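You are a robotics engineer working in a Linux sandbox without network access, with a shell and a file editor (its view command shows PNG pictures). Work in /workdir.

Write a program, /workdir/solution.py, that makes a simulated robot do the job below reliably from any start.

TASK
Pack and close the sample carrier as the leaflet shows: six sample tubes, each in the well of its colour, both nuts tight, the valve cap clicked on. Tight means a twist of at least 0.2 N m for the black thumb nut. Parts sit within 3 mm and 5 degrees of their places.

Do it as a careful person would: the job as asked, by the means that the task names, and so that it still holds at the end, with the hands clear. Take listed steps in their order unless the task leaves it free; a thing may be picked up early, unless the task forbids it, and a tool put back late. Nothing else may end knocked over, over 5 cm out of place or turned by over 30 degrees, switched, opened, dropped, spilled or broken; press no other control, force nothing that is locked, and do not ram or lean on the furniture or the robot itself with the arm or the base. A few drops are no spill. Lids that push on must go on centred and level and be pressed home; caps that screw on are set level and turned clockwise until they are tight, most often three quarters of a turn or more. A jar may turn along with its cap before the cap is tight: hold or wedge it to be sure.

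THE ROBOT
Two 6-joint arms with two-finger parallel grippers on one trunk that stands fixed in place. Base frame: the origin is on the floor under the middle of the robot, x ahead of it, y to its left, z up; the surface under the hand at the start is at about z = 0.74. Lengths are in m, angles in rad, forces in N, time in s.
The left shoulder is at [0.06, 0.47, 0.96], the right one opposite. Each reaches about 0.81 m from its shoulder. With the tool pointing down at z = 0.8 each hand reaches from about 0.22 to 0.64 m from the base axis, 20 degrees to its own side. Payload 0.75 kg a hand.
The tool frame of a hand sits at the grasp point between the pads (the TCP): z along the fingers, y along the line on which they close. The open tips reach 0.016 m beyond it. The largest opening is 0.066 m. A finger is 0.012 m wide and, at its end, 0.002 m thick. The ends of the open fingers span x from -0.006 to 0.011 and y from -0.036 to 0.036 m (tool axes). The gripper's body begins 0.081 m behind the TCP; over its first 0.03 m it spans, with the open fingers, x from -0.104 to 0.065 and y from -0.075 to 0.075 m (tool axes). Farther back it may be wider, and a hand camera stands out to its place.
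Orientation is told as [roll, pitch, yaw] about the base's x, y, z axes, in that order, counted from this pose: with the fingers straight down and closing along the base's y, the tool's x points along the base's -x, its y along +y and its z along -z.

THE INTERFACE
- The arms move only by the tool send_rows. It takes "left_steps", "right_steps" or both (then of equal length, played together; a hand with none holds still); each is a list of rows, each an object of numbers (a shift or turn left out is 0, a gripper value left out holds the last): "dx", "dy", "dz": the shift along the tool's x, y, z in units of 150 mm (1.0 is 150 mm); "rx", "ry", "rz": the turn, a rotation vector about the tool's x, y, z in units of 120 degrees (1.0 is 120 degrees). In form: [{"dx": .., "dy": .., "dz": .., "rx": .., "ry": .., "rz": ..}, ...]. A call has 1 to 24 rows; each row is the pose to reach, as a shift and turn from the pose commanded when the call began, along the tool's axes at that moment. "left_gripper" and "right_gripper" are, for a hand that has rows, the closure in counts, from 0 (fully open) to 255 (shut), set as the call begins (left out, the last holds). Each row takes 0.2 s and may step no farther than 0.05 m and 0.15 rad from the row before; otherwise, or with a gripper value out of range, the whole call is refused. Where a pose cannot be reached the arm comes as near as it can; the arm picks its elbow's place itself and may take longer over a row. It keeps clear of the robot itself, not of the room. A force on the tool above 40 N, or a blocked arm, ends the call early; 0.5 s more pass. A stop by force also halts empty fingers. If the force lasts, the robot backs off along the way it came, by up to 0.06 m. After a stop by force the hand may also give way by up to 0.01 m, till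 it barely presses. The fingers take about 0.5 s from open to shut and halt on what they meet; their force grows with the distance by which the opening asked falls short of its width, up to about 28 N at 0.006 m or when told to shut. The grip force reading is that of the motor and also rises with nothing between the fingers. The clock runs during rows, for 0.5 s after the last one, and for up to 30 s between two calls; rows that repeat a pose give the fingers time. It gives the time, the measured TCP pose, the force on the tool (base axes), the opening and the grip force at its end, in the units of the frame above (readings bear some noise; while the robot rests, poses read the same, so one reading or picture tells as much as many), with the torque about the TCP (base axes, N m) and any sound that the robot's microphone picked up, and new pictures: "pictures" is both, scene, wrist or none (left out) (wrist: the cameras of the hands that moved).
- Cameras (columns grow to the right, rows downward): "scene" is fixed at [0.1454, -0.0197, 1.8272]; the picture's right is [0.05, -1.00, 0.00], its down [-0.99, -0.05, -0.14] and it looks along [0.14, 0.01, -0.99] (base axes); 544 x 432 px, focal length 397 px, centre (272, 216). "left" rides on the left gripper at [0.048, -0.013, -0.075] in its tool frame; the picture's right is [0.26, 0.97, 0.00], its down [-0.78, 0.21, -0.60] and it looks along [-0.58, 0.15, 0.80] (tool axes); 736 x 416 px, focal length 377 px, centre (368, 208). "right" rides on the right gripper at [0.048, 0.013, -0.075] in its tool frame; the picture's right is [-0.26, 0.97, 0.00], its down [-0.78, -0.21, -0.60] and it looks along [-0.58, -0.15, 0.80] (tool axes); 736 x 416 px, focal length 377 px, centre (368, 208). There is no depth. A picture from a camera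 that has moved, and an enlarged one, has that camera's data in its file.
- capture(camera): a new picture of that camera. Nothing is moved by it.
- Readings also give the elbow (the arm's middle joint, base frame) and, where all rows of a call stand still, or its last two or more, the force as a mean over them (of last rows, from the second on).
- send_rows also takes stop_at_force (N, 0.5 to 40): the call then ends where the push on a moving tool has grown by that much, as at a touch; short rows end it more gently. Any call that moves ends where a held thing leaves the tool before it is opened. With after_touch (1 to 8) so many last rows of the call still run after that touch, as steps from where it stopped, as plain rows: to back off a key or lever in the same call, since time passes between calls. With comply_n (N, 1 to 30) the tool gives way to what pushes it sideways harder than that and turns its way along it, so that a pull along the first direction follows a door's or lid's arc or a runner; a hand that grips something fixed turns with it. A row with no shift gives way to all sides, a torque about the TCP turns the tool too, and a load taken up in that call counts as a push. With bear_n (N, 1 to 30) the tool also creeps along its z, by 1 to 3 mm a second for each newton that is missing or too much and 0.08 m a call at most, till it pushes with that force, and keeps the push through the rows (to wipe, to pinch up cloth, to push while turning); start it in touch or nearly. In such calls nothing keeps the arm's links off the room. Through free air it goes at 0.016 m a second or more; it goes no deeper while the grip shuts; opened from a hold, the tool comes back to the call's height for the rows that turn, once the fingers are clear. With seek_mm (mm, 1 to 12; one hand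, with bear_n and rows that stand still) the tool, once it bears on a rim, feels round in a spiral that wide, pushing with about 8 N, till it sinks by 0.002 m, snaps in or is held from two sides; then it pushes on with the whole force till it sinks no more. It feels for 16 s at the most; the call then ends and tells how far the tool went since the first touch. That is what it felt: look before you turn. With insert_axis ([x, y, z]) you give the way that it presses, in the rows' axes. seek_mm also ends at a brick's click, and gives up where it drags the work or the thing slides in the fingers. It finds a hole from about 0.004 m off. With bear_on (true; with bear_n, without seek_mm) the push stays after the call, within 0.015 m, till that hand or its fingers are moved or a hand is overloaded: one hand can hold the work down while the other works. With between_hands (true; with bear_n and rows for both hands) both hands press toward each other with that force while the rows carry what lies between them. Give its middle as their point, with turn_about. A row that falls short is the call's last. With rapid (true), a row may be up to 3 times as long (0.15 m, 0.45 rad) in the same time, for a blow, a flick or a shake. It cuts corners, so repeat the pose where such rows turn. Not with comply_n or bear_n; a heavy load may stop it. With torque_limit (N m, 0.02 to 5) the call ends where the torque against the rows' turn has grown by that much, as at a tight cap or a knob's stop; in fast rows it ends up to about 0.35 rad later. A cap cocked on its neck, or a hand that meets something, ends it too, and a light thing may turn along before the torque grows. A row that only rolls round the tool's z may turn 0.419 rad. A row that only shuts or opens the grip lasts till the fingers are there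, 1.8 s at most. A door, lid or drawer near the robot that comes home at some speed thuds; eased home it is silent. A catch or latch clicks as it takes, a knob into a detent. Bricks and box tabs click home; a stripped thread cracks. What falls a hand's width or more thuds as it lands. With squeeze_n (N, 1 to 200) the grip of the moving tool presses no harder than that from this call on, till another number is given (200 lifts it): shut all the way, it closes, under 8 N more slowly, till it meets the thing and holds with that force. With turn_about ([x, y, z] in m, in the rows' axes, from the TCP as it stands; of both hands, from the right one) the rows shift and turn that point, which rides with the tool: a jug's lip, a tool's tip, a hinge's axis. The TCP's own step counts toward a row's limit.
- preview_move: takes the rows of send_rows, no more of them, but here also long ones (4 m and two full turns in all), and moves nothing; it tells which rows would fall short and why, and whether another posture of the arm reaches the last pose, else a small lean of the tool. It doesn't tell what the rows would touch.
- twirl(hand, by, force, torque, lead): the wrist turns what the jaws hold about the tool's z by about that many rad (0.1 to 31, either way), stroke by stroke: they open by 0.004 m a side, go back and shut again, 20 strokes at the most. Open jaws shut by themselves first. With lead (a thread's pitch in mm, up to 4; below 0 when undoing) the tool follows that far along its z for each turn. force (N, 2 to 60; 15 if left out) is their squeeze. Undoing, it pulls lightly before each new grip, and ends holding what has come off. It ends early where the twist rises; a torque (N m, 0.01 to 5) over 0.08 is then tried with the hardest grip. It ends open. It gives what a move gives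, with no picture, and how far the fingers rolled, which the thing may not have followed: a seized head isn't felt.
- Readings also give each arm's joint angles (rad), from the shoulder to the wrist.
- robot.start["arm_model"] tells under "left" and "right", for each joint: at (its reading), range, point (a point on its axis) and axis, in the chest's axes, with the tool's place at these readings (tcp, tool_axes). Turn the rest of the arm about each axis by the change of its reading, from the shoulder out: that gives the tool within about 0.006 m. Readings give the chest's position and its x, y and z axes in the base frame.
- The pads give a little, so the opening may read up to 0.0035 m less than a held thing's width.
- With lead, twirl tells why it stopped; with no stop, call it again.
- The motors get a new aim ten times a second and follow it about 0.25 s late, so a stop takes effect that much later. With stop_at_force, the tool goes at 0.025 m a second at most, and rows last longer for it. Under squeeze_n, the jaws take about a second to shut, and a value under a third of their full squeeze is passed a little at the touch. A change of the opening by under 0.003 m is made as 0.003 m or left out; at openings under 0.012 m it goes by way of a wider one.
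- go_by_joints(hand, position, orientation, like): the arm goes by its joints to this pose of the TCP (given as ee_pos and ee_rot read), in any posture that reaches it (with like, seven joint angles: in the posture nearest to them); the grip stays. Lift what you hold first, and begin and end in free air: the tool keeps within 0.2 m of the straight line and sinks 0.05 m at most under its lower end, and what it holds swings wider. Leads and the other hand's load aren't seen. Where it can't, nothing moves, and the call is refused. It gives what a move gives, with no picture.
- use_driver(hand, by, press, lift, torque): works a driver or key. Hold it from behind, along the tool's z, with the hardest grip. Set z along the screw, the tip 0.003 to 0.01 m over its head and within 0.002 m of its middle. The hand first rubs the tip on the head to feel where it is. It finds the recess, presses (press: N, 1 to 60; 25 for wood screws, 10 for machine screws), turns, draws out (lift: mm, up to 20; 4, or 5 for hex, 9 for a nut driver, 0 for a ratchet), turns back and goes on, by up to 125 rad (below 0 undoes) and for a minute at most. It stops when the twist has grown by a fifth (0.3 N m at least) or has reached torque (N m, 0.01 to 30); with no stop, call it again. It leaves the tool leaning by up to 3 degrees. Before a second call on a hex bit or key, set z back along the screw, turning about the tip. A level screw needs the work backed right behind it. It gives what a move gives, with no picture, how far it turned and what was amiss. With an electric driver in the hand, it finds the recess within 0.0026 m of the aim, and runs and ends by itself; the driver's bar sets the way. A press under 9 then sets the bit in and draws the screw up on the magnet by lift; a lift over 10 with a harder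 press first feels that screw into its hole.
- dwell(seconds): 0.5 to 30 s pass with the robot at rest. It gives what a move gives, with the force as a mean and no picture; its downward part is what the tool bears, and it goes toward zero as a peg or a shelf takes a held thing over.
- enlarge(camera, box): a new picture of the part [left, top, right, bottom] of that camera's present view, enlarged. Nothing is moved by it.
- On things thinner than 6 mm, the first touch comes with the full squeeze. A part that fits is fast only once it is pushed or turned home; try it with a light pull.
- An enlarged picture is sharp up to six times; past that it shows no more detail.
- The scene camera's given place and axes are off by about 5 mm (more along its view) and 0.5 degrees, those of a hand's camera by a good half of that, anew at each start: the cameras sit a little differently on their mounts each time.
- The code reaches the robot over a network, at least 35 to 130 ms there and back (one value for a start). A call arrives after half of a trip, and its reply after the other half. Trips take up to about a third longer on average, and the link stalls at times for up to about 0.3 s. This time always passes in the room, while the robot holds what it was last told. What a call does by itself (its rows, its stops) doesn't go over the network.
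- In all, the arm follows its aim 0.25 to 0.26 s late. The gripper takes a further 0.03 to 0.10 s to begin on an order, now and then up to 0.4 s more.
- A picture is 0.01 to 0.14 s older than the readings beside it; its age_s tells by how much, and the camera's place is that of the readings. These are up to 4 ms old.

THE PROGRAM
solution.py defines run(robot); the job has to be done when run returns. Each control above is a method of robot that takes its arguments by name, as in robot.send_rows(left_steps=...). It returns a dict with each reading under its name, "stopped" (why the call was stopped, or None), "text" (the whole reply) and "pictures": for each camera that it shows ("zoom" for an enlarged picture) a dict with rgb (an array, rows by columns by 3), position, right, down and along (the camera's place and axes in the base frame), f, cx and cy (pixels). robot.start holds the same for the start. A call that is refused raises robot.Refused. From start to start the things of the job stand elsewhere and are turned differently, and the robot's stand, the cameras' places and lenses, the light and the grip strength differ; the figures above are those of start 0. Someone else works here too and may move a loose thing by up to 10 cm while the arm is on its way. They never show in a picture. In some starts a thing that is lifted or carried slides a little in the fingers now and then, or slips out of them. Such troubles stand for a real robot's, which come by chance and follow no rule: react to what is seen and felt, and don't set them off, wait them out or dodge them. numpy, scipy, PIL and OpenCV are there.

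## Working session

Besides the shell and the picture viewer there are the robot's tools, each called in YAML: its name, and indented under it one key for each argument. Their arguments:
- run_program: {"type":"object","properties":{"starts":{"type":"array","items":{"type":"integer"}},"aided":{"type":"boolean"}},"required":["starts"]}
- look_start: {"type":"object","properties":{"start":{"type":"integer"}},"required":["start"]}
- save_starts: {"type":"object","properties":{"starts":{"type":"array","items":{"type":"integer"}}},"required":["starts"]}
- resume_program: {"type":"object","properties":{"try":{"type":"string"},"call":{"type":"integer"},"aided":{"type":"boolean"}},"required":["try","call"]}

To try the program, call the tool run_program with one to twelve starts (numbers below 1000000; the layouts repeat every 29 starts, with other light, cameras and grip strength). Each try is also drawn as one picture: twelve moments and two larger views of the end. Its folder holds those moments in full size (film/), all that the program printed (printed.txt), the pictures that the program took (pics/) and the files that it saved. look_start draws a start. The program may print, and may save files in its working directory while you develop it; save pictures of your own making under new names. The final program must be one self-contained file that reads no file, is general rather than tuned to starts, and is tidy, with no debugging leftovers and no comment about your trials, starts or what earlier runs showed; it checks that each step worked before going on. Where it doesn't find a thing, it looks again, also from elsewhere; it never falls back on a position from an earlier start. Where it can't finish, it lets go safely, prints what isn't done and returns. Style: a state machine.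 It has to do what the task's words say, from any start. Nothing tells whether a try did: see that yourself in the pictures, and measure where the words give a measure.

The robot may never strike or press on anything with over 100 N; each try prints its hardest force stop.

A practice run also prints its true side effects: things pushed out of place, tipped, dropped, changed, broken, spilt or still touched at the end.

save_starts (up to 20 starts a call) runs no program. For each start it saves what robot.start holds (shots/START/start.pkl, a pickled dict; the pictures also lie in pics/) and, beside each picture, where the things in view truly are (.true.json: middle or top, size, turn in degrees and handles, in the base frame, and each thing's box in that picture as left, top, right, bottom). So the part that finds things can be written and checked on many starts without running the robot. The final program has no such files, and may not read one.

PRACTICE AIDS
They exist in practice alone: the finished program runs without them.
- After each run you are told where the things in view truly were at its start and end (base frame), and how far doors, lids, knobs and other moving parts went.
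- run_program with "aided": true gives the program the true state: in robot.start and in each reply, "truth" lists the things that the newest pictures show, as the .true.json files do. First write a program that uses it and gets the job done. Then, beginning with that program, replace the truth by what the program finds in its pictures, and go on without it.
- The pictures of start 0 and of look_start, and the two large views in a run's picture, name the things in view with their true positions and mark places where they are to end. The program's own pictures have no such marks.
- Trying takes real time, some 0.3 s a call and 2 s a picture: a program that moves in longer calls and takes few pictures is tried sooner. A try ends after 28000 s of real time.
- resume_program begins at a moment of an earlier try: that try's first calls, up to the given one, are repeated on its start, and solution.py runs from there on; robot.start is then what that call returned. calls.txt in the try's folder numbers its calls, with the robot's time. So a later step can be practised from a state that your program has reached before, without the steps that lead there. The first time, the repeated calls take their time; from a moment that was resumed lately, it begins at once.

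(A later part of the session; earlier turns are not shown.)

```bash
cd /workdir; cat src/d_parts.py src/e_eyes.py
```

```text
# ---------------------------------------------------------------- the parts (origins under their middles)

PLATE_TOP, BLOCK_TOP, WELL_FLOOR, STUD_TOP = 0.015, 0.033, 0.017, 0.038
WELLS = 0.035 * spokes((30 + 60 * np.arange(6)) * DEG)
STUDS = np.array([[0.095, 0, 0], [-0.095, 0, 0]])
COLOURS = ('red', 'yellow', 'green', 'blue', 'white', 'orange')


def post(radius, low, high, at=0 * Z):
    return at[0], at[1], radius, low, high


def cores(posts):
    """The posts a little shrunk, so that they do not hide their own edges."""
    return [(x, y, radius - 0.5 * MM, low + 0.4 * MM, high - 0.6 * MM) for x, y, radius, low, high in posts]


def slab(length, width, height, radius):
    """Posts that fill a rounded box."""
    xs, ys = (np.linspace(radius - size / 2, size / 2 - radius, int(size / radius)) for size in (length, width))
    return [(x, y, radius, 0, height) for x in xs for y in ys]


def corners(length, width, radius):
    return [(x * (length / 2 - radius), y * (width / 2 - radius), radius) for x, y in ((1, 1), (-1, 1), (-1, -1), (1, -1))]


def well_rings(eye):
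    return joined([circle(well + Z * 0.0334, radius, 'bright', side) for well in WELLS
                   for radius, side in ((0.0170, 1), (0.0151, -1))])


PLATE, RACK = corners(0.228, 0.136, 0.03), corners(0.18, 0.1, 0.008)
BASE_POSTS = [post(0.052, 0, BLOCK_TOP)] + [post(0.003, 0, STUD_TOP, stud) for stud in STUDS]


def plate_shape(eye):
    return rounded(PLATE, PLATE_TOP, 'any')


def base_shape(eye):
    studs = [band(eye, 0.0029, PLATE_TOP, 0.0374, 'any', 'top', stud) for stud in STUDS]
    return in_sight(eye, [well_rings(eye), plate_shape(eye), *studs,
                          band(eye, 0.0519, PLATE_TOP, BLOCK_TOP, 'dark', 'top')], cores(BASE_POSTS))


GASKET_WALL = 0.0562
GASKET_POSTS = [post(0.005, 0, 0.006, GASKET_WALL * ray) for ray in spokes(np.arange(48) * 7.5 * DEG)]


def gasket_shape(eye):
    """Both outlines of a ring whose section is a rounded box."""
    rays = np.tile(spokes(np.arange(90) * 4 * DEG), (2, 1))
    core, along = GASKET_WALL * rays + Z * 0.003, np.cross(Z, rays)
    outward = unit(np.cross(along, eye - core)) * np.repeat([[1], [-1]], 90, 0)
    corner = 1.55 * rays * np.tanh(20 * (outward * rays).sum(1, keepdims=True)) + 0.8 * Z * np.tanh(20 * outward[:, 2:])
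    return Edges(core + (2.17 * outward + corner) * MM, along, outward, np.full(180, 'green', object))


def gasket_round_block(pose):
    """The gasket's shape near that pose on the base, less what the block hides."""
    def shape(eye):
        edges = gasket_shape(eye)
        return edges[~crosses(carry(pose, edges.points), carry(pose, eye), cores(BASE_POSTS[:1]))]
    return shape


TUBE_POSTS = [post(0.0137, 0, 0.043), post(0.0114, 0.043, 0.062)]


def tube_shape(cue):
    def shape(eye):
        return in_sight(eye, [band(eye, 0.01135, 0.0508, 0.0615, cue, 'top'), band(eye, 0.0137, 0.0173, 0.0413, cue)],
                        cores([post(0.0137, 0, 0.0413), post(0.01135, 0.0508, 0.062)]))
    return shape


def desiccant_shape(eye):
    beads = band(eye, 0.0107, 0.0103, 0.0741, 'any')
    return in_sight(eye, [band(eye, 0.0109, 0.001, 0.0103, 'any'), beads[beads.along[:, 2] > 0.5],
                          band(eye, 0.0109, 0.0741, 0.083, 'any'), circle(Z * 0.084, 0.01005, 'any')],
                    cores([post(0.0107, 0, 0.084), post(0.0109, 0.0741, 0.083)]))


KEEPER_POSTS = [post(0.047, 0, 0.003), post(0.016, 0.003, 0.019)]


def keeper_shape(eye):
    return in_sight(eye, [circle(Z * 0.003, 0.0471, 'any'), circle(Z * 0.019, 0.0158, 'any'),
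                          circle(Z * 0.019, 0.0114, 'dark')], cores(KEEPER_POSTS[1:]))


FLANGE_TOP, BELL_SEAT = 0.008, 0.021
FLANGE = [(0.095, 0, 0.0139), (0, 0, 0.064), (-0.095, 0, 0.0139), (0, 0, 0.064)]
KNOB_POSTS = [post(0.013, 0.086, 0.111), post(0.005, 0.111, 0.121)]
BELL_POSTS = [post(0.057, 0, 0.086), *KNOB_POSTS] + [post(0.064 - 0.05 * share, 0, FLANGE_TOP, stud * share)
                                                     for stud in STUDS for share in (0, 0.4, 0.7, 1)]


def flange_shape(eye):
    outline = rounded(FLANGE, FLANGE_TOP, 'any')
    holes = [circle(stud + Z * FLANGE_TOP, 0.0033, 'dark') for stud in STUDS]
    return in_sight(eye, [outline, *holes, circle(Z * FLANGE_TOP, 0.053, 'bright', -1)], cores(KNOB_POSTS))


def bell_shape(eye):
    return joined([flange_shape(eye), in_sight(eye, [
        circle(Z * 0.0864, 0.057, 'any'), band(eye, 0.0128, 0.0864, 0.1105, 'any', 'top'),
        band(eye, 0.0049, 0.111, 0.1205, 'any', 'top')], cores(KNOB_POSTS))])


def knob_shape(eye):
    return in_sight(eye, [band(eye, 0.0128, 0.0864, 0.1095, 'any'), circle(Z * 0.111, 0.0117, 'any'),
                          band(eye, 0.0049, 0.111, 0.120, 'any'), circle(Z * 0.121, 0.004, 'any')], cores(KNOB_POSTS))


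def stud_shape(eye):
    return joined([band(eye, 0.0029, 0.0, 0.0084, 'any', 'top'), circle(Z * 0.009, 0.0023, 'any')])


def carrier_shape(foot):
    """The base's plate with the bell's flange on it, and the stud that comes out of it at foot."""
    def shape(eye):
        flange, stud = flange_shape(eye - Z * BELL_SEAT), stud_shape(eye - foot)
        flange.points += Z * BELL_SEAT
        stud.points += foot
        return in_sight(eye, [plate_shape(eye), flange, stud], [post(0.057, 0.03, 0.107)])
    return shape


def nut_shape(eye):
    """The knurled rim, the collar under it where that stands out against the ground, and the hole."""
    collar, rim = band(eye, 0.0073, 0.0005, 0.0045, 'dark', 'bottom'), [post(0.0135, 0.005, 0.014)]
    hole = circle(Z * (0.014 if eye[2] > 0 else 0.0015), 0.0033, 'dark')
    return joined([band(eye, 0.0129, 0.0054, 0.0137, 'dark', 'top bottom'), in_sight(-eye, [in_sight(eye, [collar], rim)], rim),
                   *[hole] * bool(abs(eye[2] - 0.007) > 0.35 * flat(eye))])


def cap_shape(eye):
    socket = circle(Z * 0.0008, 0.0051, 'bright', -1)
    return joined([band(eye, 0.00847, 0.0, 0.0143, 'red', 'top bottom'), *[socket] * bool(-eye[2] > 0.35 * flat(eye))])


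def holder_shape(eye):
    return rounded(RACK, 0.018, 'any')


@dataclass(eq=False)
class Part:
    """A thing on the table.

    width: across the place that is gripped; tips: how high on it the fingertips come;
    seat and entry: the height of its foot on the base when it is home, and when it first meets its rim;
    play: how far off its axis may be as it enters; station: its place on the base;
    proud: how far a nut has still to be screwed down; missed_at: where a close look did not show it.
    """
    name: str
    shape: object
    posts: list
    width: float = 0.0
    tips: float = 0.0
    seat: float = 0.0
    entry: float = 0.0
    play: float = 0.6 * MM
    mass: float = 0.02
    pose: np.ndarray = None
    station: np.ndarray = field(default_factory=lambda: np.zeros(3))
    packed: bool = False
    handled: bool = False
    proud: float = 0.0
    missed_at: list = field(default_factory=list)

    @property
    def height(self):
        return max(high for *_, high in self.posts)

    @property
    def radius(self):
        return max(np.hypot(x, y) + radius for x, y, radius, *_ in self.posts)

    @property
    def is_tube(self):
        return self.name.endswith('tube')

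    @property
    def place(self):
        return self.pose[:3, 3]

    @property
    def middle(self):
        return carry(self.pose, Z * self.height / 2)

    def home(self, base):
        return base @ shift(*self.station + Z * (self.seat + self.proud))

    def release(self, base):
        """Where it is let go: the gasket has to fall the last bit, as no finger fits between it and the block."""
        return base @ shift(z=BLOCK_TOP) if self.name == 'gasket' else self.home(base)

    def lying(self, place, heading):
        """Its pose on its side at that place of the table, with its top toward the heading."""
        return upright(place + Z * self.radius, heading) @ turn(Y * np.pi / 2) @ shift(z=-self.height / 2)

    def is_home(self, pose, base):
        if pose is None:
            return False
        miss = carry(pose, Z * self.height / 2) - carry(self.home(base), Z * self.height / 2)
        return flat(miss) < 0.0045 and abs(miss[2]) < 0.0033

    def bounds(self, pose, spare):
        return carry(pose, around(0 * Z, self.radius + spare, spare, self.height + spare))

    def hulls(self, pose, spare=1.5 * MM):
        """Convex sets of points that together hold the part."""
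        return [carry(pose, around([x, y, low], 1.08 * radius + spare, spare, high - low + spare))
                for x, y, radius, low, high in self.posts]

    def posts_at(self, pose):
        if lies(pose):
            axis = carry(pose, np.linspace(0.004, self.height - 0.004, 7)[:, None] * Z)
            return np.array([post(self.radius, TABLE, z + self.radius, (x, y)) for x, y, z in axis])
        posts = np.array(self.posts)
        feet = carry(pose, np.c_[posts[:, :2], posts[:, 3]])
        return np.c_[feet[:, :2], posts[:, 2], feet[:, 2], feet[:, 2] + posts[:, 4] - posts[:, 3]]


def all_parts():
    """The parts of the job in the leaflet's order, then the things that are only in the way."""
    return [Part('gasket', gasket_shape, GASKET_POSTS, 0.007, 0.002, PLATE_TOP, BLOCK_TOP),
            *[Part(f'{colour} tube', tube_shape('any' if colour == 'white' else colour), TUBE_POSTS, 0.023, 0.0495,
                   WELL_FLOOR, BLOCK_TOP, 0.9 * MM) for colour in COLOURS],
            Part('desiccant', desiccant_shape, [post(0.011, 0, 0.084)], 0.022, 0.068, WELL_FLOOR, BLOCK_TOP),
            Part('keeper', keeper_shape, KEEPER_POSTS, 0.032, 0.006, WELL_FLOOR + 0.062, WELL_FLOOR + 0.084),
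            Part('bell', bell_shape, BELL_POSTS, 0.026, 0.090, BELL_SEAT, STUD_TOP, 0.5 * MM, 0.25),
            *[Part(name, nut_shape, [post(0.013, 0, 0.014)], 0.026, 0.005, BELL_SEAT + FLANGE_TOP, STUD_TOP, 0.5 * MM)
              for name in ('first nut', 'second nut')],
            Part('valve cap', cap_shape, [post(0.0085, 0, 0.016)], 0.017, 0.004, BELL_SEAT + 0.111, BELL_SEAT + 0.121),
            Part('base', base_shape, BASE_POSTS + slab(0.232, 0.14, PLATE_TOP, 0.025)),
            Part('holder', holder_shape, slab(0.186, 0.106, 0.018, 0.02)),
            Part('purple tube', tube_shape('any'), TUBE_POSTS),
            Part('gasket rest', None, [post(0.075, 0, 0.01)])]


class Bench(dict):
    """All things by their names; front and leaflet tell how far ahead the table begins and the leaflet stands."""

    def __init__(self):
        super().__init__((part.name, part) for part in all_parts())
        self.base = self['base']
        self.nuts = self['first nut'], self['second nut']
        self.front = self.leaflet = None

    @property
    def packed(self):
        return [part for part in self.values() if part.packed]

    @property
    def unpacked(self):
        return [part for part in self.values() if part.seat and not part.packed]

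    def posts(self, *without):
        return np.concatenate([part.posts_at(part.pose) for part in self.values()
                               if part.pose is not None and part not in without])

    def set_base(self, pose):
        self.base.pose = upright([*pose[:2, 3], TABLE], yaw_of(pose))
        for part in self.packed:
            part.pose = part.home(self.base.pose)

    def shape_among_packed(self, part):
        """The part's shape at its home, less what the block and the other packed parts hide of it."""
        home = part.home(np.eye(4))
        posts = np.concatenate([BASE_POSTS[:1]] + [other.posts_at(other.home(np.eye(4))) for other in self.packed
                                                   if other is not part and other.name not in ('gasket', 'bell')])
        posts = cores(posts - [*home[:2, 3], 0, home[2, 3], home[2, 3]])
        return lambda eye: in_sight(eye, [part.shape(eye)], posts)


# ---------------------------------------------------------------- the robot's own bulk

TIP = 0.016
PLATFORM = np.array([post(50, 0, 0.83, X * (0.176 - 50))])
PLATFORM_CORNERS = np.array([(x, y, z) for x in (-0.2, 0.178) for y in (-0.6, 0.6) for z in (0.81, 0.83)])


def hand_blocks(gap):
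    """Convex blocks in the tool's frame, each as two rectangles (z, x from, x to, y from, y to)."""
    finger = [(TIP, -0.006, 0.007, 0, 0.002), (-0.032, -0.021, 0.021, 0.002, 0.022),
              (-0.05, -0.027, 0.027, 0.003, 0.027), (-0.072, -0.022, 0.022, 0.003, 0.027)]
    blocks = [((-0.071, -0.022, 0.022, -0.078, 0.078), (-0.098, -0.024, 0.033, -0.078, 0.078)),
              ((-0.098, -0.036, 0.026, -0.03, 0.03), (-0.21, -0.04, 0.04, -0.04, 0.04)),
              ((-0.067, 0.04, 0.066, -0.024, 0.024), (-0.092, 0.04, 0.066, -0.024, 0.024)),
              ((-0.093, -0.112, -0.08, -0.025, 0.025), (-0.137, -0.122, -0.036, -0.025, 0.025))]
    for side in (1, -1):
        levels = [(z, x0, x1, side * (gap / 2 + y0), side * (gap / 2 + y1)) for z, x0, x1, y0, y1 in finger]
        blocks += zip(levels, levels[1:])
    return np.array([[[(x, y, z) for x in (x0, x1) for y in (y0, y1)] for z, x0, x1, y0, y1 in block]
                     for block in blocks]).reshape(-1, 8, 3)


def hand_points(gap):
    """Points along the edges of those blocks."""
    pairs = [(i, i | bit) for i in range(8) for bit in (1, 2, 4) if not i & bit]
    return np.concatenate([np.linspace(block[i], block[j], int(np.linalg.norm(block[i] - block[j]) / 0.012) + 2)
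                           for block in hand_blocks(gap) for i, j in pairs])


def clearance(points, posts):
    """The least distance from the points to the posts."""
    aside = np.hypot(points[:, :1] - posts[:, 0], points[:, 1:2] - posts[:, 1]) - posts[:, 2]
    above = points[:, 2:] - posts[:, 4]
    return float(np.where((aside > 0) & (above > 0), np.hypot(aside, above), np.maximum(aside, above)).min())


# ---------------------------------------------------------------- the hand cameras and their calibration

class Eyes:
    """Takes pictures, and learns from sights of the wells where the cameras and hands truly are."""

    def __init__(self, link, arms):
        self.link, self.arms = link, arms
        self.frames = {side: View(link.reply['pictures'][side]) for side in arms}
        self.gains = {side: np.clip(190 / np.percentile(frame.rgb[..., 1], 80), 1, 2) for side, frame in self.frames.items()}
        self.sights = []

    def look(self, arm, points=None):
        """A picture of that hand's camera, enlarged so that it just holds the points."""
        frame = self.frames[arm.side]
        corner, size = np.zeros(2), frame.size
        if points is not None:
            pixels = frame.pixels(carry(frame.pose @ inv(arm.camera(arm.q)), points))
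            low, high = np.clip(pixels.min(0), 0, frame.size), np.clip(pixels.max(0), 0, frame.size)
            size = frame.size * np.clip(((high - low) / frame.size).max(), 1 / 6, 1)
            corner = np.clip((low + high - size) / 2, 0, frame.size - size)
        box = np.round(np.r_[corner, corner + size]).astype(int).tolist()
        picture = self.link.call('enlarge', camera=arm.side, box=box)['pictures']['zoom']
        view = View(picture, arm.camera(arm.q), self.gains[arm.side])
        view.hide(PLATFORM_CORNERS)
        for other in self.arms.values():
            blocks = carry(other.pose, hand_blocks(other.gap))
            for block in blocks[4:] if other is arm else [*blocks, *other.link_blocks()]:
                view.hide(block)
        return view

    def sight(self, arm, base, window):
        """Looks at the wells, which may be that far from where they are thought; gives the view and their pose."""
        view = self.look(arm, around(carry(base, Z * BLOCK_TOP), 0.06 + window))
        nearer, yaws = ((-0.04, 0, 0.04), (-7, -3.5, 0, 3.5, 7)) if window > 0.02 else ((0,), (0,))
        guesses = [shift(*(view.eye - base[:3, 3]) * share) @ base @ turn(Z * yaw * DEG) for share in nearer for yaw in yaws]
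        guess = max((slide(view, well_rings, guess, window + 0.005, MM) for guess in guesses), key=by_score)[1]
        fit = refine([view], well_rings, guess, [0.02] * 3 + [0.1] * 3, (2, 1.2, 0.8, 0.6, 0.4, 0.4))
        keep('sight', view, name='base', fit=fit.pose, sup=fit.support, count=fit.count, cam=arm.side)  # dev
        if fit.support < 0.7 or fit.count < 250:
            return view, None
        spread = 0.5 * np.linalg.inv(fit.information) + np.diag(np.repeat([0.15 * MM, 0.06 * DEG], 3) ** 2)
        self.sights.append((arm, arm.q, inv(fit.pose) @ view.pose, np.linalg.cholesky(np.linalg.inv(spread)).T))
        return view, fit.pose

    def calibrate(self, base):
        """Fits the errors of both arms to all sights; gives the base's pose and how badly each sight agrees."""
        sizes = np.r_[ERROR_SIZES, ERROR_SIZES, 0.05, 0.05, 0.2]

        def unpack(scaled):
            values = scaled * sizes
            return dict(left=values[:18], right=values[18:36]), base @ upright([*values[36:38], 0], values[38])

        def misses(scaled):
            errors, placed = unpack(scaled)
            return np.array([whiten @ untwist(camera_from_base @ inv(arm.camera(q, errors[arm.side])) @ placed)
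                             for arm, q, camera_from_base, whiten in self.sights])

        scaled = np.r_[self.arms['left'].errors, self.arms['right'].errors, 0, 0, 0] / sizes
        for lenience in (1e6, 1e6, 25, 9):
            miss = misses(scaled)
            slopes = np.array([(misses(scaled + nudge) - miss).ravel() * 1e3 for nudge in 1e-3 * np.eye(len(sizes))])
            trusted = slopes * np.repeat(1 / (1 + np.square(miss).mean(1) / lenience), 6)
            scaled -= np.linalg.solve(trusted @ slopes.T + np.eye(len(sizes)), trusted @ miss.ravel() + scaled)
        errors, placed = unpack(scaled)
        for side, arm in self.arms.items():
            aimed = arm.joints(arm.goal)
            arm.errors = errors[side]
            arm.goal = arm.tool_at(aimed)
        return placed, np.sqrt(np.square(misses(scaled)).mean(1))


def gaze(arm, target, heading, lean, height, row=-0.3):
    """The tool pose at that height from which the hand's camera sees the target above the fingertips."""
    pose = shift(z=height) @ pointing(heading, lean)
    camera = pose @ arm.lens()
    ray = camera[:3, :3] @ [0.08 * arm.sign, row, 1]
    return shift(*target - camera[:3, 3] - ray * (target[2] - camera[2, 3]) / ray[2]) @ pose


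def viewpoints(arm, target, count):
    """Tool poses, as unlike as can be, from which the hand's camera sees the target between the fingers."""
    chance, lens = np.random.default_rng(0), arm.lens()
    ray = lens[:3, :3] @ unit(np.array([0.02, -0.22, 1.0]))
    found = []
    for _ in range(3000):
        pose = pointing(arm.heading_to(target), chance.uniform(-0.3, 0.8)) @ turn(X * chance.uniform(-0.4, 0.4))
        pose = pose @ turn(Z * chance.uniform(-2.6, 2.6))
        pose[:3, 3] = target - carry(pose, lens[:3, 3] + ray * chance.uniform(0.2, 0.34))
        clear = pose[2, 3] > 0.905 and pose[0, 3] < target[0] + 0.06
        if clear and (pose[:3, :3] @ ray)[2] < -0.6 and arm.margin(pose) > 0.1:
            found.append(pose)
        if len(found) == 150:
            break
    if not found:
        raise GiveUp(f'the {arm.side} hand cannot look at the base')
    joints = np.array([arm.joints(pose) for pose in found]) * [3, 2, 2, 2, 2, 1]
    chosen = [int(abs(joints[:, 5]).argmin())]
    while len(chosen) < min(count, len(found)):
        chosen.append(int(np.linalg.norm(joints[:, None] - joints[chosen], axis=2).min(1).argmax()))
    return [found[i] for i in sorted(chosen, key=lambda i: joints[i, 5])]


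def survey_poses(arm, aside, height):
    """A row of tool poses from which the hand's camera sees its half of the table."""
    poses = []
    for ahead in np.linspace(0.22, 0.64, 8):
        target = np.array([ahead, 0.07 + 0.26 * arm.sign + aside, TABLE])
        tries = [gaze(arm, target, -15 * DEG * arm.sign, ahead - 0.58 + more, height) for more in np.arange(12) * 4 * DEG]
        poses += [pose for pose in tries if arm.margin(pose) > 0.08][:1]
    return poses
```

```bash
cd /workdir; cat src/f_plan.py
```

```text
# ---------------------------------------------------------------- choosing grips

PAD = 0.012
OPEN_BY, RELEASE_BY = 0.014, 0.006
LEAFLET_SLOPE = 0.4
EASY_REACH = dict(left=0.545, right=0.66)
HEADINGS = np.arange(36) * 10 * DEG
LEANS = np.array([-20, -10, 0, 10, 20, 30, 40, 50, 56]) * DEG


def tool_on(part, place, heading, lean, aside=0.0):
    """The tool's pose when it holds the part upright at that place."""
    height = part.tips + (TIP - PAD) * np.cos(lean) + 0.0065 * abs(np.sin(lean))
    return upright(place, heading) @ shift(y=aside, z=height) @ pointing(0, lean) @ shift(z=-PAD)


class Site:
    """The surroundings of a place where a hand is to work on a part."""

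    def __init__(self, bench, part, pose, gap):
        self.points = hand_points(gap)
        self.place = pose[:3, 3]
        posts = bench.posts(part)
        posts[posts[:, 4] < self.place[2] + MM, 4] -= 0.005
        apart = np.hypot(*(posts[:, :2] - self.place[:2]).T)
        self.posts = posts[apart < max(0.26, apart.min() + MM)]
        below = [] if lies(pose) else [row for row in part.posts_at(pose) if row[4] < self.place[2] + part.tips]
        self.own = np.array(below or PLATFORM)
        self.leaflet = max(bench.leaflet, part.posts_at(pose)[:, 0].max() + part.posts[0][2] + 0.015)

    def room(self, arm, tool):
        """The least distance from the hand to anything else; below zero they meet."""
        points = carry(tool, self.points)
        low = points[points[:, 2] < TABLE + 0.17]
        room = (self.leaflet + LEAFLET_SLOPE * (points[:, 2] - TABLE) - points[:, 0]).min() + 0.005
        if len(low):
            room = min(room, clearance(low, self.posts), 0.005 + clearance(low, self.own), low[:, 2].min() - TABLE + 0.005)
        if tool[0, 3] < 0.36:
            room = min(room, 0.002 + clearance(carry(arm.as_read(arm.joints(tool)), self.points), PLATFORM))
        return room

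    def cost(self, arm, tool, rise):
        margin = min(arm.margin(tool), arm.margin(shift(z=rise) @ tool))
        room = self.room(arm, tool) if margin > 0 else 0
        if room < 0.5 * MM:
            return np.inf
        q = arm.joints(tool)
        return 8 * max(0.25 - margin, 0) + 3 * MM / min(room, 0.012) + 0.15 * q[5] ** 2 + 0.3 * q[3] ** 2


@dataclass
class Plan:
    """Tool poses to take a part and to put it down at the goal, which is on the table unless the plan packs it."""
    arm: Arm
    part: Part
    take: np.ndarray
    put: np.ndarray
    cost: float
    goal: np.ndarray
    packs: bool = False


def rise_for(place):
    """How far a part goes straight up from there, or comes straight down."""
    return max(TABLE + 0.11 - place[2], 0.03)


def cheapest(plans):
    return min((plan for plan in plans if plan and plan.cost < np.inf), key=lambda plan: plan.cost, default=None)


def plan_move(bench, arm, part, goal):
    """The best way for that arm to bring the part to the goal pose, or None."""
    start, end = Site(bench, part, part.pose, part.width + OPEN_BY), Site(bench, part, goal, part.width + RELEASE_BY)
    plans = []
    for lean in LEANS:
        for aside in (GASKET_WALL, -GASKET_WALL) if part.name == 'gasket' else (0,):
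            puts = [tool_on(part, end.place, heading, lean, aside) for heading in HEADINGS]
            put_costs = np.array([end.cost(arm, tool, rise_for(end.place)) for tool in puts])
            if part.name == 'bell':
                turned = yaw_of(part.pose) - yaw_of(goal)
                pairs = [(heading + turned + half, i) for i, heading in enumerate(HEADINGS) for half in (0, np.pi)]
            else:
                pairs = [(heading, put_costs.argmin()) for heading in HEADINGS]
            for heading, i in pairs:
                if put_costs[i] < np.inf:
                    slope = -aside * spokes(heading + 90 * DEG) @ part.pose[:3, 2]
                    take = tool_on(part, start.place + Z * slope, heading, lean, aside)
                    cost = start.cost(arm, take, rise_for(start.place)) + put_costs[i] + 2 * (lean - 10 * DEG) ** 2
                    plans.append(Plan(arm, part, take, puts[i], cost, goal))
    return cheapest(plans)


def plan_tipping(bench, arm, part, pose, goals, slants):
    """The best way to bring a fallen part from the pose to one of the goals, with the fingers at a slant to its axis."""
    start, end = Site(bench, part, pose, part.width + OPEN_BY), Site(bench, part, goals[0], part.width + RELEASE_BY)
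    grip, spins = (part.height - 0.009, HEADINGS[::2]) if inverted(pose) else (max(part.tips + 0.004, 0.009), [0])
    plans = []
    for slant in np.r_[slants, np.negative(slants)] * DEG:
        hold = upright(Z * grip, np.pi * (slant < 0)) @ pointing(0, slant) @ shift(z=-PAD)
        takes = [pose @ turn(Z * spin) @ hold for spin in spins]
        cost, take = min(((start.cost(arm, take, 0.08), take) for take in takes), key=by_score)
        if cost < np.inf:
            plans += [Plan(arm, part, take, goal @ hold, cost + end.cost(arm, goal @ hold, 0.08), goal) for goal in goals]
    return cheapest(plans)


def plan_righting(bench, arm, part, spot):
    """The best way to stand a fallen part up at the spot, or first to lay it there so that it can be stood up."""
    upside_down = inverted(part.pose)
    standing, steep = [upright(spot, heading) for heading in HEADINGS], (35, 42, 50, 58, 66)
    plans = [] if upside_down else [plan_tipping(bench, arm, part, part.pose, standing, steep)]
    for heading in arm.heading_to(spot) + np.array([80, 100, -80, -100]) * DEG:
        laid = part.lying(spot, heading)
        first = plan_tipping(bench, arm, part, part.pose, [laid], (125, 135, 145) if upside_down else (50, 70, 90, 110, 130))
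        then = first and plan_tipping(bench, arm, part, laid, standing, steep)
        if then:
            first.cost += then.cost + 3
            plans.append(first)
    return cheapest(plans)


def cost_in_its_turn(bench, arms, part):
    """How hard it will be to take the part once all that comes before it is packed."""
    later = Bench()
    later.set_base(bench.base.pose)
    later.leaflet = bench.leaflet
    for other in list(bench.values())[:list(bench).index(part.name)]:
        later[other.name].pose = other.home(later.base.pose)
    site = Site(later, part, part.pose, part.width + OPEN_BY)
    return min(site.cost(arm, tool_on(part, part.place, heading, lean), rise_for(part.place)) + 2 * (lean - 10 * DEG) ** 2
               for arm in arms for lean in LEANS for heading in HEADINGS)


def roomiest(bench, part, shunned, asides, worth):
    """A few places on the table, clear of the shunned posts too, in the order of their worth(places, room)."""
    aheads = max(0.25, bench.front + 0.025 + part.radius) + np.arange(21) * 0.01
    grid = np.array([(x, y, TABLE) for x in aheads for y in asides])
    posts = np.concatenate([bench.posts(part), *shunned])
    room = (np.hypot(grid[:, :1] - posts[:, 0], grid[:, 1:2] - posts[:, 1]) - posts[:, 2]).min(1) - part.radius
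    spots = []
    for i in np.argsort(0.3 * np.maximum(aheads[4] - grid[:, 0], 0) - worth(grid, room)):
        if room[i] > 0.008 and len(spots) < 6 and all(flat(grid[i] - spot) > 0.035 for spot in spots):
            spots.append(grid[i])
    return spots


def free_spots(bench, part, *shunned):
    """Places that both arms reach."""
    def worth(places, room):
        far = np.hypot(places[:, 0] - 0.06, abs(places[:, 1]) + 0.47)
        return np.minimum(room, 0.04) - 0.15 * np.maximum(far - 0.56, 0)
    return roomiest(bench, part, shunned, np.arange(-0.14, 0.17, 0.01), worth)


def open_spots(bench, arm, part, *shunned):
    """Places where that arm's hand has room to lean."""
    def worth(places, room):
        return np.minimum(room, 0.12) - 0.5 * abs(np.linalg.norm((places - arm.shoulder)[:, :2], axis=1) - 0.38)
    return roomiest(bench, part, shunned, 0.08 + 0.16 * arm.sign + np.arange(-0.2, 0.21, 0.02), worth)


def plan_setting_aside(bench, arms, part, *shunned):
    """The best way to bring the part to a free place, righting it on the way if it has fallen."""
    if lies(part.pose):
        return cheapest(plan_righting(bench, arm, part, spot) for arm in arms for spot in open_spots(bench, arm, part, *shunned)[:4])
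    spots = free_spots(bench, part, *shunned)[:3]
    return cheapest(plan_move(bench, arm, part, upright(spot)) for arm in arms for spot in spots)


def pressing(bench, arm, part, spots, gap, leans=LEANS):
    """The handiest tool pose to push down with the fingertips on one of the spots (poses), or None."""
    points, posts = hand_points(gap), bench.posts(bench.base, part, *bench.packed)
    tools = [spot @ pointing(0, lean) @ shift(z=-TIP) for lean in sorted(leans, key=abs) for spot in spots]
    return next((tool for tool in tools if min(arm.margin(tool), arm.margin(shift(z=0.03) @ tool)) > 0.04
                 and clearance(carry(tool, points), np.r_[posts, PLATFORM]) > 0.003), None)


def plan_gasket_press(bench, arm, high_side):
    """A tool pose and a gap to push a hanging gasket off the block's edge.

    It rolls away under one fingertip, so two straddle its high side; where they cannot, one rolls it toward the arm.
    """
    gasket, top = bench['gasket'], bench.base.place + Z * (PLATE_TOP + 0.01)
    for aside in np.array([0, 12, -12, 24, -24]) * DEG:
        spot = upright(top, high_side + aside) @ shift(0.0495)
        for spots, leans in (([spot @ turn(Z * np.pi)], LEANS[1:6]), ([spot], LEANS[:4])):
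            tool = pressing(bench, arm, gasket, spots, FULL_GAP, leans)
            if tool is not None:
                return tool, FULL_GAP
    far_side = high_side + np.clip(wrapped(arm.heading_to(top) - high_side), -15 * DEG, 15 * DEG)
    spot = upright(top, far_side) @ shift(0.058)
    spots = [spot @ turn(Z * heading * DEG) for heading in (90, -90, 120, -120, 60, -60, 30, -30, 0)]
    return pressing(bench, arm, gasket, spots, 0), 0


@dataclass
class Strokes:
    """How a hand turns a nut: from the heading clockwise by the arc."""
    arm: Arm
    lean: float
    heading: float
    arc: float
    cost: float


def plan_strokes(bench, arm, nut, goal):
    """The best strokes that the arm can make round the nut's place, or None."""
    site, step = Site(bench, nut, goal, nut.width + 0.008), 5 * DEG
    inward = bearing(bench.base.place - site.place)
    plans = []
    for lean in np.arange(-10, 45, 5) * DEG:
        run = []
        for heading in inward + np.arange(-18, 54) * step:
            tool = tool_on(nut, site.place, heading, lean)
            fits = min(arm.margin(tool), arm.margin(shift(z=0.04) @ tool)) > 0.02 and site.room(arm, tool) > 1.5 * MM
            run = run[-12:] + [heading] if fits else []
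            if len(run) > 6:
                arc = heading - run[0]
                cost = 1 / arc + 2 * lean ** 2 + 0.5 * (1 - np.cos(heading - arc / 2 - inward))
                plans.append(Strokes(arm, lean, heading, arc, cost))
    return cheapest(plans)


@dataclass
class Tow:
    """Tool poses along which a hand drags the carrier by a nut, the posts it sweeps and the parts that stand there."""
    arm: Arm
    path: list
    cost: float
    swept: np.ndarray
    in_the_way: list


def dragged(base, station, way):
    """The carrier's poses as the nut at that station is drawn along; its other end trails like a cart's axle."""
    while True:
        place = carry(base, station) + 5 * MM * way
        base = upright(place, bearing(place - carry(base, -1.1 * station)) - bearing(station)) @ shift(*-station)
        yield base


def plan_tow(bench, arm, arms, nut):
    """The handiest drag that brings the other stud within a hand's reach, or None."""
    base, loose = bench.base.pose, [part for part in bench.unpacked if part.pose is not None]
    posts = bench.posts(bench.base, *bench.packed, *loose)
    outline = np.r_[plate_shape(Z).points - Z * PLATE_TOP, STUDS]
    least_room = min(0.012, clearance(carry(base, outline), posts) - MM)
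    site = Site(bench, nut, nut.pose, nut.width + 0.008)
    grips = [tool_on(nut, nut.place - 3 * MM * Z, heading, lean) for heading in HEADINGS for lean in LEANS]
    grips = [(cost, tool) for cost, tool in ((site.cost(arm, tool, 0.04), tool) for tool in grips) if cost < np.inf]
    plans = []
    for way in spokes(HEADINGS):
        track = []
        for pose in dragged(base, nut.station, way):
            track.append(pose)
            edge = carry(pose, outline)
            within = bench.front < edge[:, 0].min() and edge[:, 0].max() < bench.leaflet + 0.01
            if len(track) > 56 or not within or clearance(edge, posts) < least_room:
                break
            if any(flat(carry(pose, -nut.station) - other.shoulder) < EASY_REACH[other.side] for other in arms):
                swept = np.concatenate([bench.base.posts_at(moved) for moved in track[::-3]])
                in_the_way = [part for part in loose if clearance(part.place[None], swept) < part.radius + 0.008]
                burden = len(track) / 10 + 2 * max(-way @ unit(base[:3, :3] @ nut.station), 0) + 2 * len(in_the_way)
                for cost, tool in grips:
                    path = [tool] + [moved @ inv(base) @ tool for moved in track]
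                    if min(arm.margin(path[-1]), arm.margin(path[len(path) // 2])) > 0.05:
                        across = 1 - abs(way @ path[len(path) // 2][:3, 1])
                        plans.append(Tow(arm, path, burden + across + 0.3 * cost, swept, in_the_way))
                break
    return cheapest(plans)
```

```bash
cd /workdir; ls runs/036_start254 | head -20; ls runs/036_start254/pics | wc -l; cat runs/036_start254/printed.txt | head -40; grep -n -i "enlarge" runs/036_start254/calls.txt | wc -l; head -c 600 runs/036_start254/calls.txt; ls runs/036_start254/pics | tail -5; cat exp/dev2.py; cat exp/drop.py
```

```text
calls.txt
film
film.png
pics
printed.txt
solution.py
340
t=252 Setback in SEAT: stopped in row 5 (left hand): the held thing left the tool; the commanded pose is now the measured one
t=341 Setback in PICK: the gasket was not gripped
t=478 Setback in PICK: the gasket was not gripped
167
1 1.7 s go_by_joints
2 4.0 s go_by_joints
3 4.8 s send_rows
4 8.5 s send_rows
5 8.6 s enlarge
6 10.0 s send_rows
7 10.1 s enlarge
8 11.6 s send_rows
9 11.7 s enlarge
10 13.1 s send_rows
11 13.2 s enlarge
12 14.6 s send_rows
13 14.7 s enlarge
14 16.4 s send_rows
15 16.5 s enlarge
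16 17.9 s send_rows
17 18.0 s enlarge
18 19.6 s send_rows
19 19.7 s enlarge
20 26.2 s send_rows
21 30.4 s send_rows
22 30.5 s enlarge
23 36.4 s send_rows
24 36.5 s enlarge
25 39.9 s send_rows
26 40.0 s enlarge
27 44.6 s send_rows
28 44.8 s enlarge
29 48.8 s send_rows
30 48.9 s enlarge
31 51.8 s send_rows
32 51.9 s enla474_zoom.png
479_zoom.json
479_zoom.png
482_zoom.json
482_zoom.png


import pickle,time,os
np.set_printoptions(precision=1,suppress=True,linewidth=200)
LOG=[]; UNITS=np.repeat([1000,1/DEG],3); DEV=dict(t=0,calls=0,truth={},job=None,n=0); TXT=[]
def fmt(a): return '%.2f'%a if isinstance(a,(float,np.floating)) else str(a)
def say(*a): TXT.append('  '+' '.join(map(fmt,a)))
def keep(tag,view=None,**k):
    if view is not None:
        k.setdefault('hidden',view.hidden>0); k['hidden']=np.packbits(k['hidden'])
        k.update(jpg=cv2.imencode('.jpg',np.clip(view.rgb,0,255).astype(np.uint8)[...,::-1],[1,95,cv2.IMWRITE_JPEG_SAMPLING_FACTOR,cv2.IMWRITE_JPEG_SAMPLING_FACTOR_444])[1],bgr=1,f=view.f,c=view.centre+.5,pose=view.pose.copy())
    TXT.append('  #%d %s'%(len(LOG),tag)) if tag not in('survey','sight') else 0
    LOG.append(dict(tag=tag,t=DEV['t'],**k))
def err(a): return np.r_[(a.pose[:3,3]-a.goal[:3,3])*1000,untwist(a.pose@inv(a.goal))[3:]/DEG]
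def spy(name,r):
    DEV['calls']+=1; DEV['t']=r.get('time_s',DEV['t'])
    for l in r['text'].split('\n'):
        if 'heard' in l: say(l)
    if r.get('truth') and DEV['job'] and DEV['job'].bench.nuts[0].packed:
        tr=r['truth']; tr=tr.get('things',tr) if isinstance(tr,dict) else tr
        if name=='enlarge': say('TRUE',[(t['name'][-4:],t['centre'],t.get('yaw')) for t in tr if 'nut' in t['name'] or 'base' in t['name']])
    if r.get('stopped'): say('FT',*[np.array(r[s+k])*m for s in('left','right') for k,m in(('_wrist_force',1),('_ft_torque',100))],r['left_gripper_force'],r['right_gripper_force'])
def audit(job): return ' '.join('%s:%d,%d%s'%(n.replace(' tube','').replace(' ',''),*(p.place[:2]*1000),'L'*int(lies(p.pose))) if p.pose is not None else n+':None' for n,p in job.bench.items() if not p.packed)
def snapshot(job,state):
    d=lambda o,*skip:{k:v for k,v in o.__dict__.items() if k not in skip}
    plan=job.plan and dict(d(job.plan,'arm','part'),arm=job.plan.arm.side,part=job.plan.part.name)
    return pickle.dumps(dict(state=state.name,arms={s:d(a,'link') for s,a in job.arms.items()},parts={n:d(p,'shape','posts','width','tips','seat','entry','play','mass') for n,p in job.bench.items()},leaflet=job.bench.leaflet,front=job.bench.front,
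      hands={s:(h.part and h.part.name,h.held) for s,h in job.hands.items()},plan=plan,part=job.part and job.part.name,flags=(job.calibrated,job.tight),gains=job.eyes.gains))
def entered(job,state):
    DEV['job']=job; TXT.append('%s %s t=%.0f call=%d cpu=%.0f'%(state.name,job.part.name if job.part else '',DEV['t'],DEV['calls'],time.process_time()))
    LOG.append(dict(tag='state',calls=DEV['calls'],t=DEV['t'],snap=snapshot(job,state)))
RESUME=None
_print=print
def print(*a): TXT.append(' '.join(map(str,a))); _print('t=%.0f'%DEV['t'],*a)
def run(robot):
    try:
        if RESUME and robot.start['time_s']>1:
            old=pickle.load(open(f'/workdir/runs/{RESUME}/log.pkl','rb')); e=min((e for e in old if e['tag']=='state'),key=lambda e:(abs(e['t']-robot.start['time_s']),-e['calls'])); st=pickle.loads(e['snap'])
            if not robot.start.get('left_ee_pos'): robot.start=robot.dwell(seconds=.5)
            robot.start=dict(robot.start,pictures=old[0]['pics']); LOG.append(old[0]); job=Job(robot); DEV.update(calls=e['calls'],t=e['t'])
            for s,a in job.arms.items(): a.__dict__.update(st['arms'][s])
            for n,p in job.bench.items(): p.__dict__.update(st['parts'][n])
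            for s,h in job.hands.items(): h.part,h.held=st['hands'][s][0] and job.bench[st['hands'][s][0]],st['hands'][s][1]
            job.bench.leaflet=st['leaflet']; job.bench.front=st['front']; job.part=st['part'] and job.bench[st['part']]; job.calibrated,job.tight=st['flags']
            if st['plan']: job.plan=Plan(**dict(st['plan'],arm=job.arms[st['plan']['arm']],part=job.bench[st['plan']['part']]))
            job.run(State[st['state']])
        else:
            LOG.append(dict(tag='pics',pics={k:v for k,v in robot.start['pictures'].items() if k!='scene'})); Job(robot).run()
    finally:
        open('trace.txt','w').write('\n'.join(TXT)+'\n'); pickle.dump(LOG,open('log.pkl','wb'))


class Test(Job):
    staged=False
    def tip(self,part,goal_of,slants,grip,spins):
        plans=[]
        for arm in self.arms.values():
            start=Site(self.bench,part,part.pose,part.width+OPEN_BY)
            for spot in open_spots(self.bench,arm,part)[:3]:
                goals=[goal_of(spot,h) for h in self.rng.permutation(HEADINGS)[:10]]; end=Site(self.bench,part,goals[0],part.width+RELEASE_BY)
                for slant in np.r_[slants,np.negative(slants)]*DEG:
                    hold=upright(Z*grip,np.pi*(slant<0))@pointing(0,slant)@shift(z=-PAD)
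                    cost,take=min(((start.cost(arm,t,.1),t) for t in [part.pose@turn(Z*s)@hold for s in spins]),key=by_score)
                    if cost<np.inf: plans+=[Plan(arm,part,take,g@hold,cost+end.cost(arm,g@hold,.1),g) for g in goals]
        p=cheapest(plans); say('TIP',part.name,p and (p.arm.side,p.cost))
        if p:
            h=self.working(p.arm); h.pick(part,p.take); h.put_down(p.put,p.goal); self.working(p.arm).inspect(part)
    def drop(self,part):
        p=plan_setting_aside(self.bench,self.arms.values(),part); say('DROP',part.name,p and p.cost)
        if not p: return
        h=self.working(p.arm); h.pick(part,p.take); g=shift(z=self.rng.uniform(.02,.04))@p.goal
        g=g@turn(spokes(self.rng.uniform(1.6,4.7))*0+Y*self.rng.choice([-1,1])*20*DEG)
        h.travel(h.aim(p.put,g)); h.arm.grip(FULL_GAP); h.part=None; h.arm.load=0; part.pose=p.goal; h.park()
    def choose(self):
        b=self.bench
        if not self.staged:
            self.staged=True; self.rng=np.random.default_rng(int(b.base.place[0]*1e6)); k=int(self.rng.integers(6))
            for part,flip in ((b['valve cap'],k%2),(b['first nut'],1-k%2)):
                self.tip(part,part.lying,(35,45,55),.009,HEADINGS[::2])
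                if flip and lies(part.pose): self.tip(part,lambda s,h:upright(s+Z*part.height,h)@turn(X*np.pi),(125,135,145),part.height-.009,[0])
            self.drop(b['desiccant'] if k<2 else b[COLOURS[int(self.rng.integers(6))]+' tube'])
            return State.RECOVER
        for part in b.unpacked:
            if part.pose is None: print('LOST',part.name)
            elif lies(part.pose):
                self.plan=self.plan_for(part); self.part=part
                say('RIGHT',part.name,tilt_of(part.pose)/DEG,self.plan and (self.plan.arm.side,round(self.plan.cost,1),round(tilt_of(self.plan.take@DOWN)/DEG),round(tilt_of(self.plan.put@DOWN)/DEG),round(tilt_of(self.plan.goal)/DEG)))
                if self.plan: return State.SHIFT
                print('NO PLAN',part.name)
        if self.tried('end')<2: return State.RECOVER
        return State.DONE
Job=Test
```

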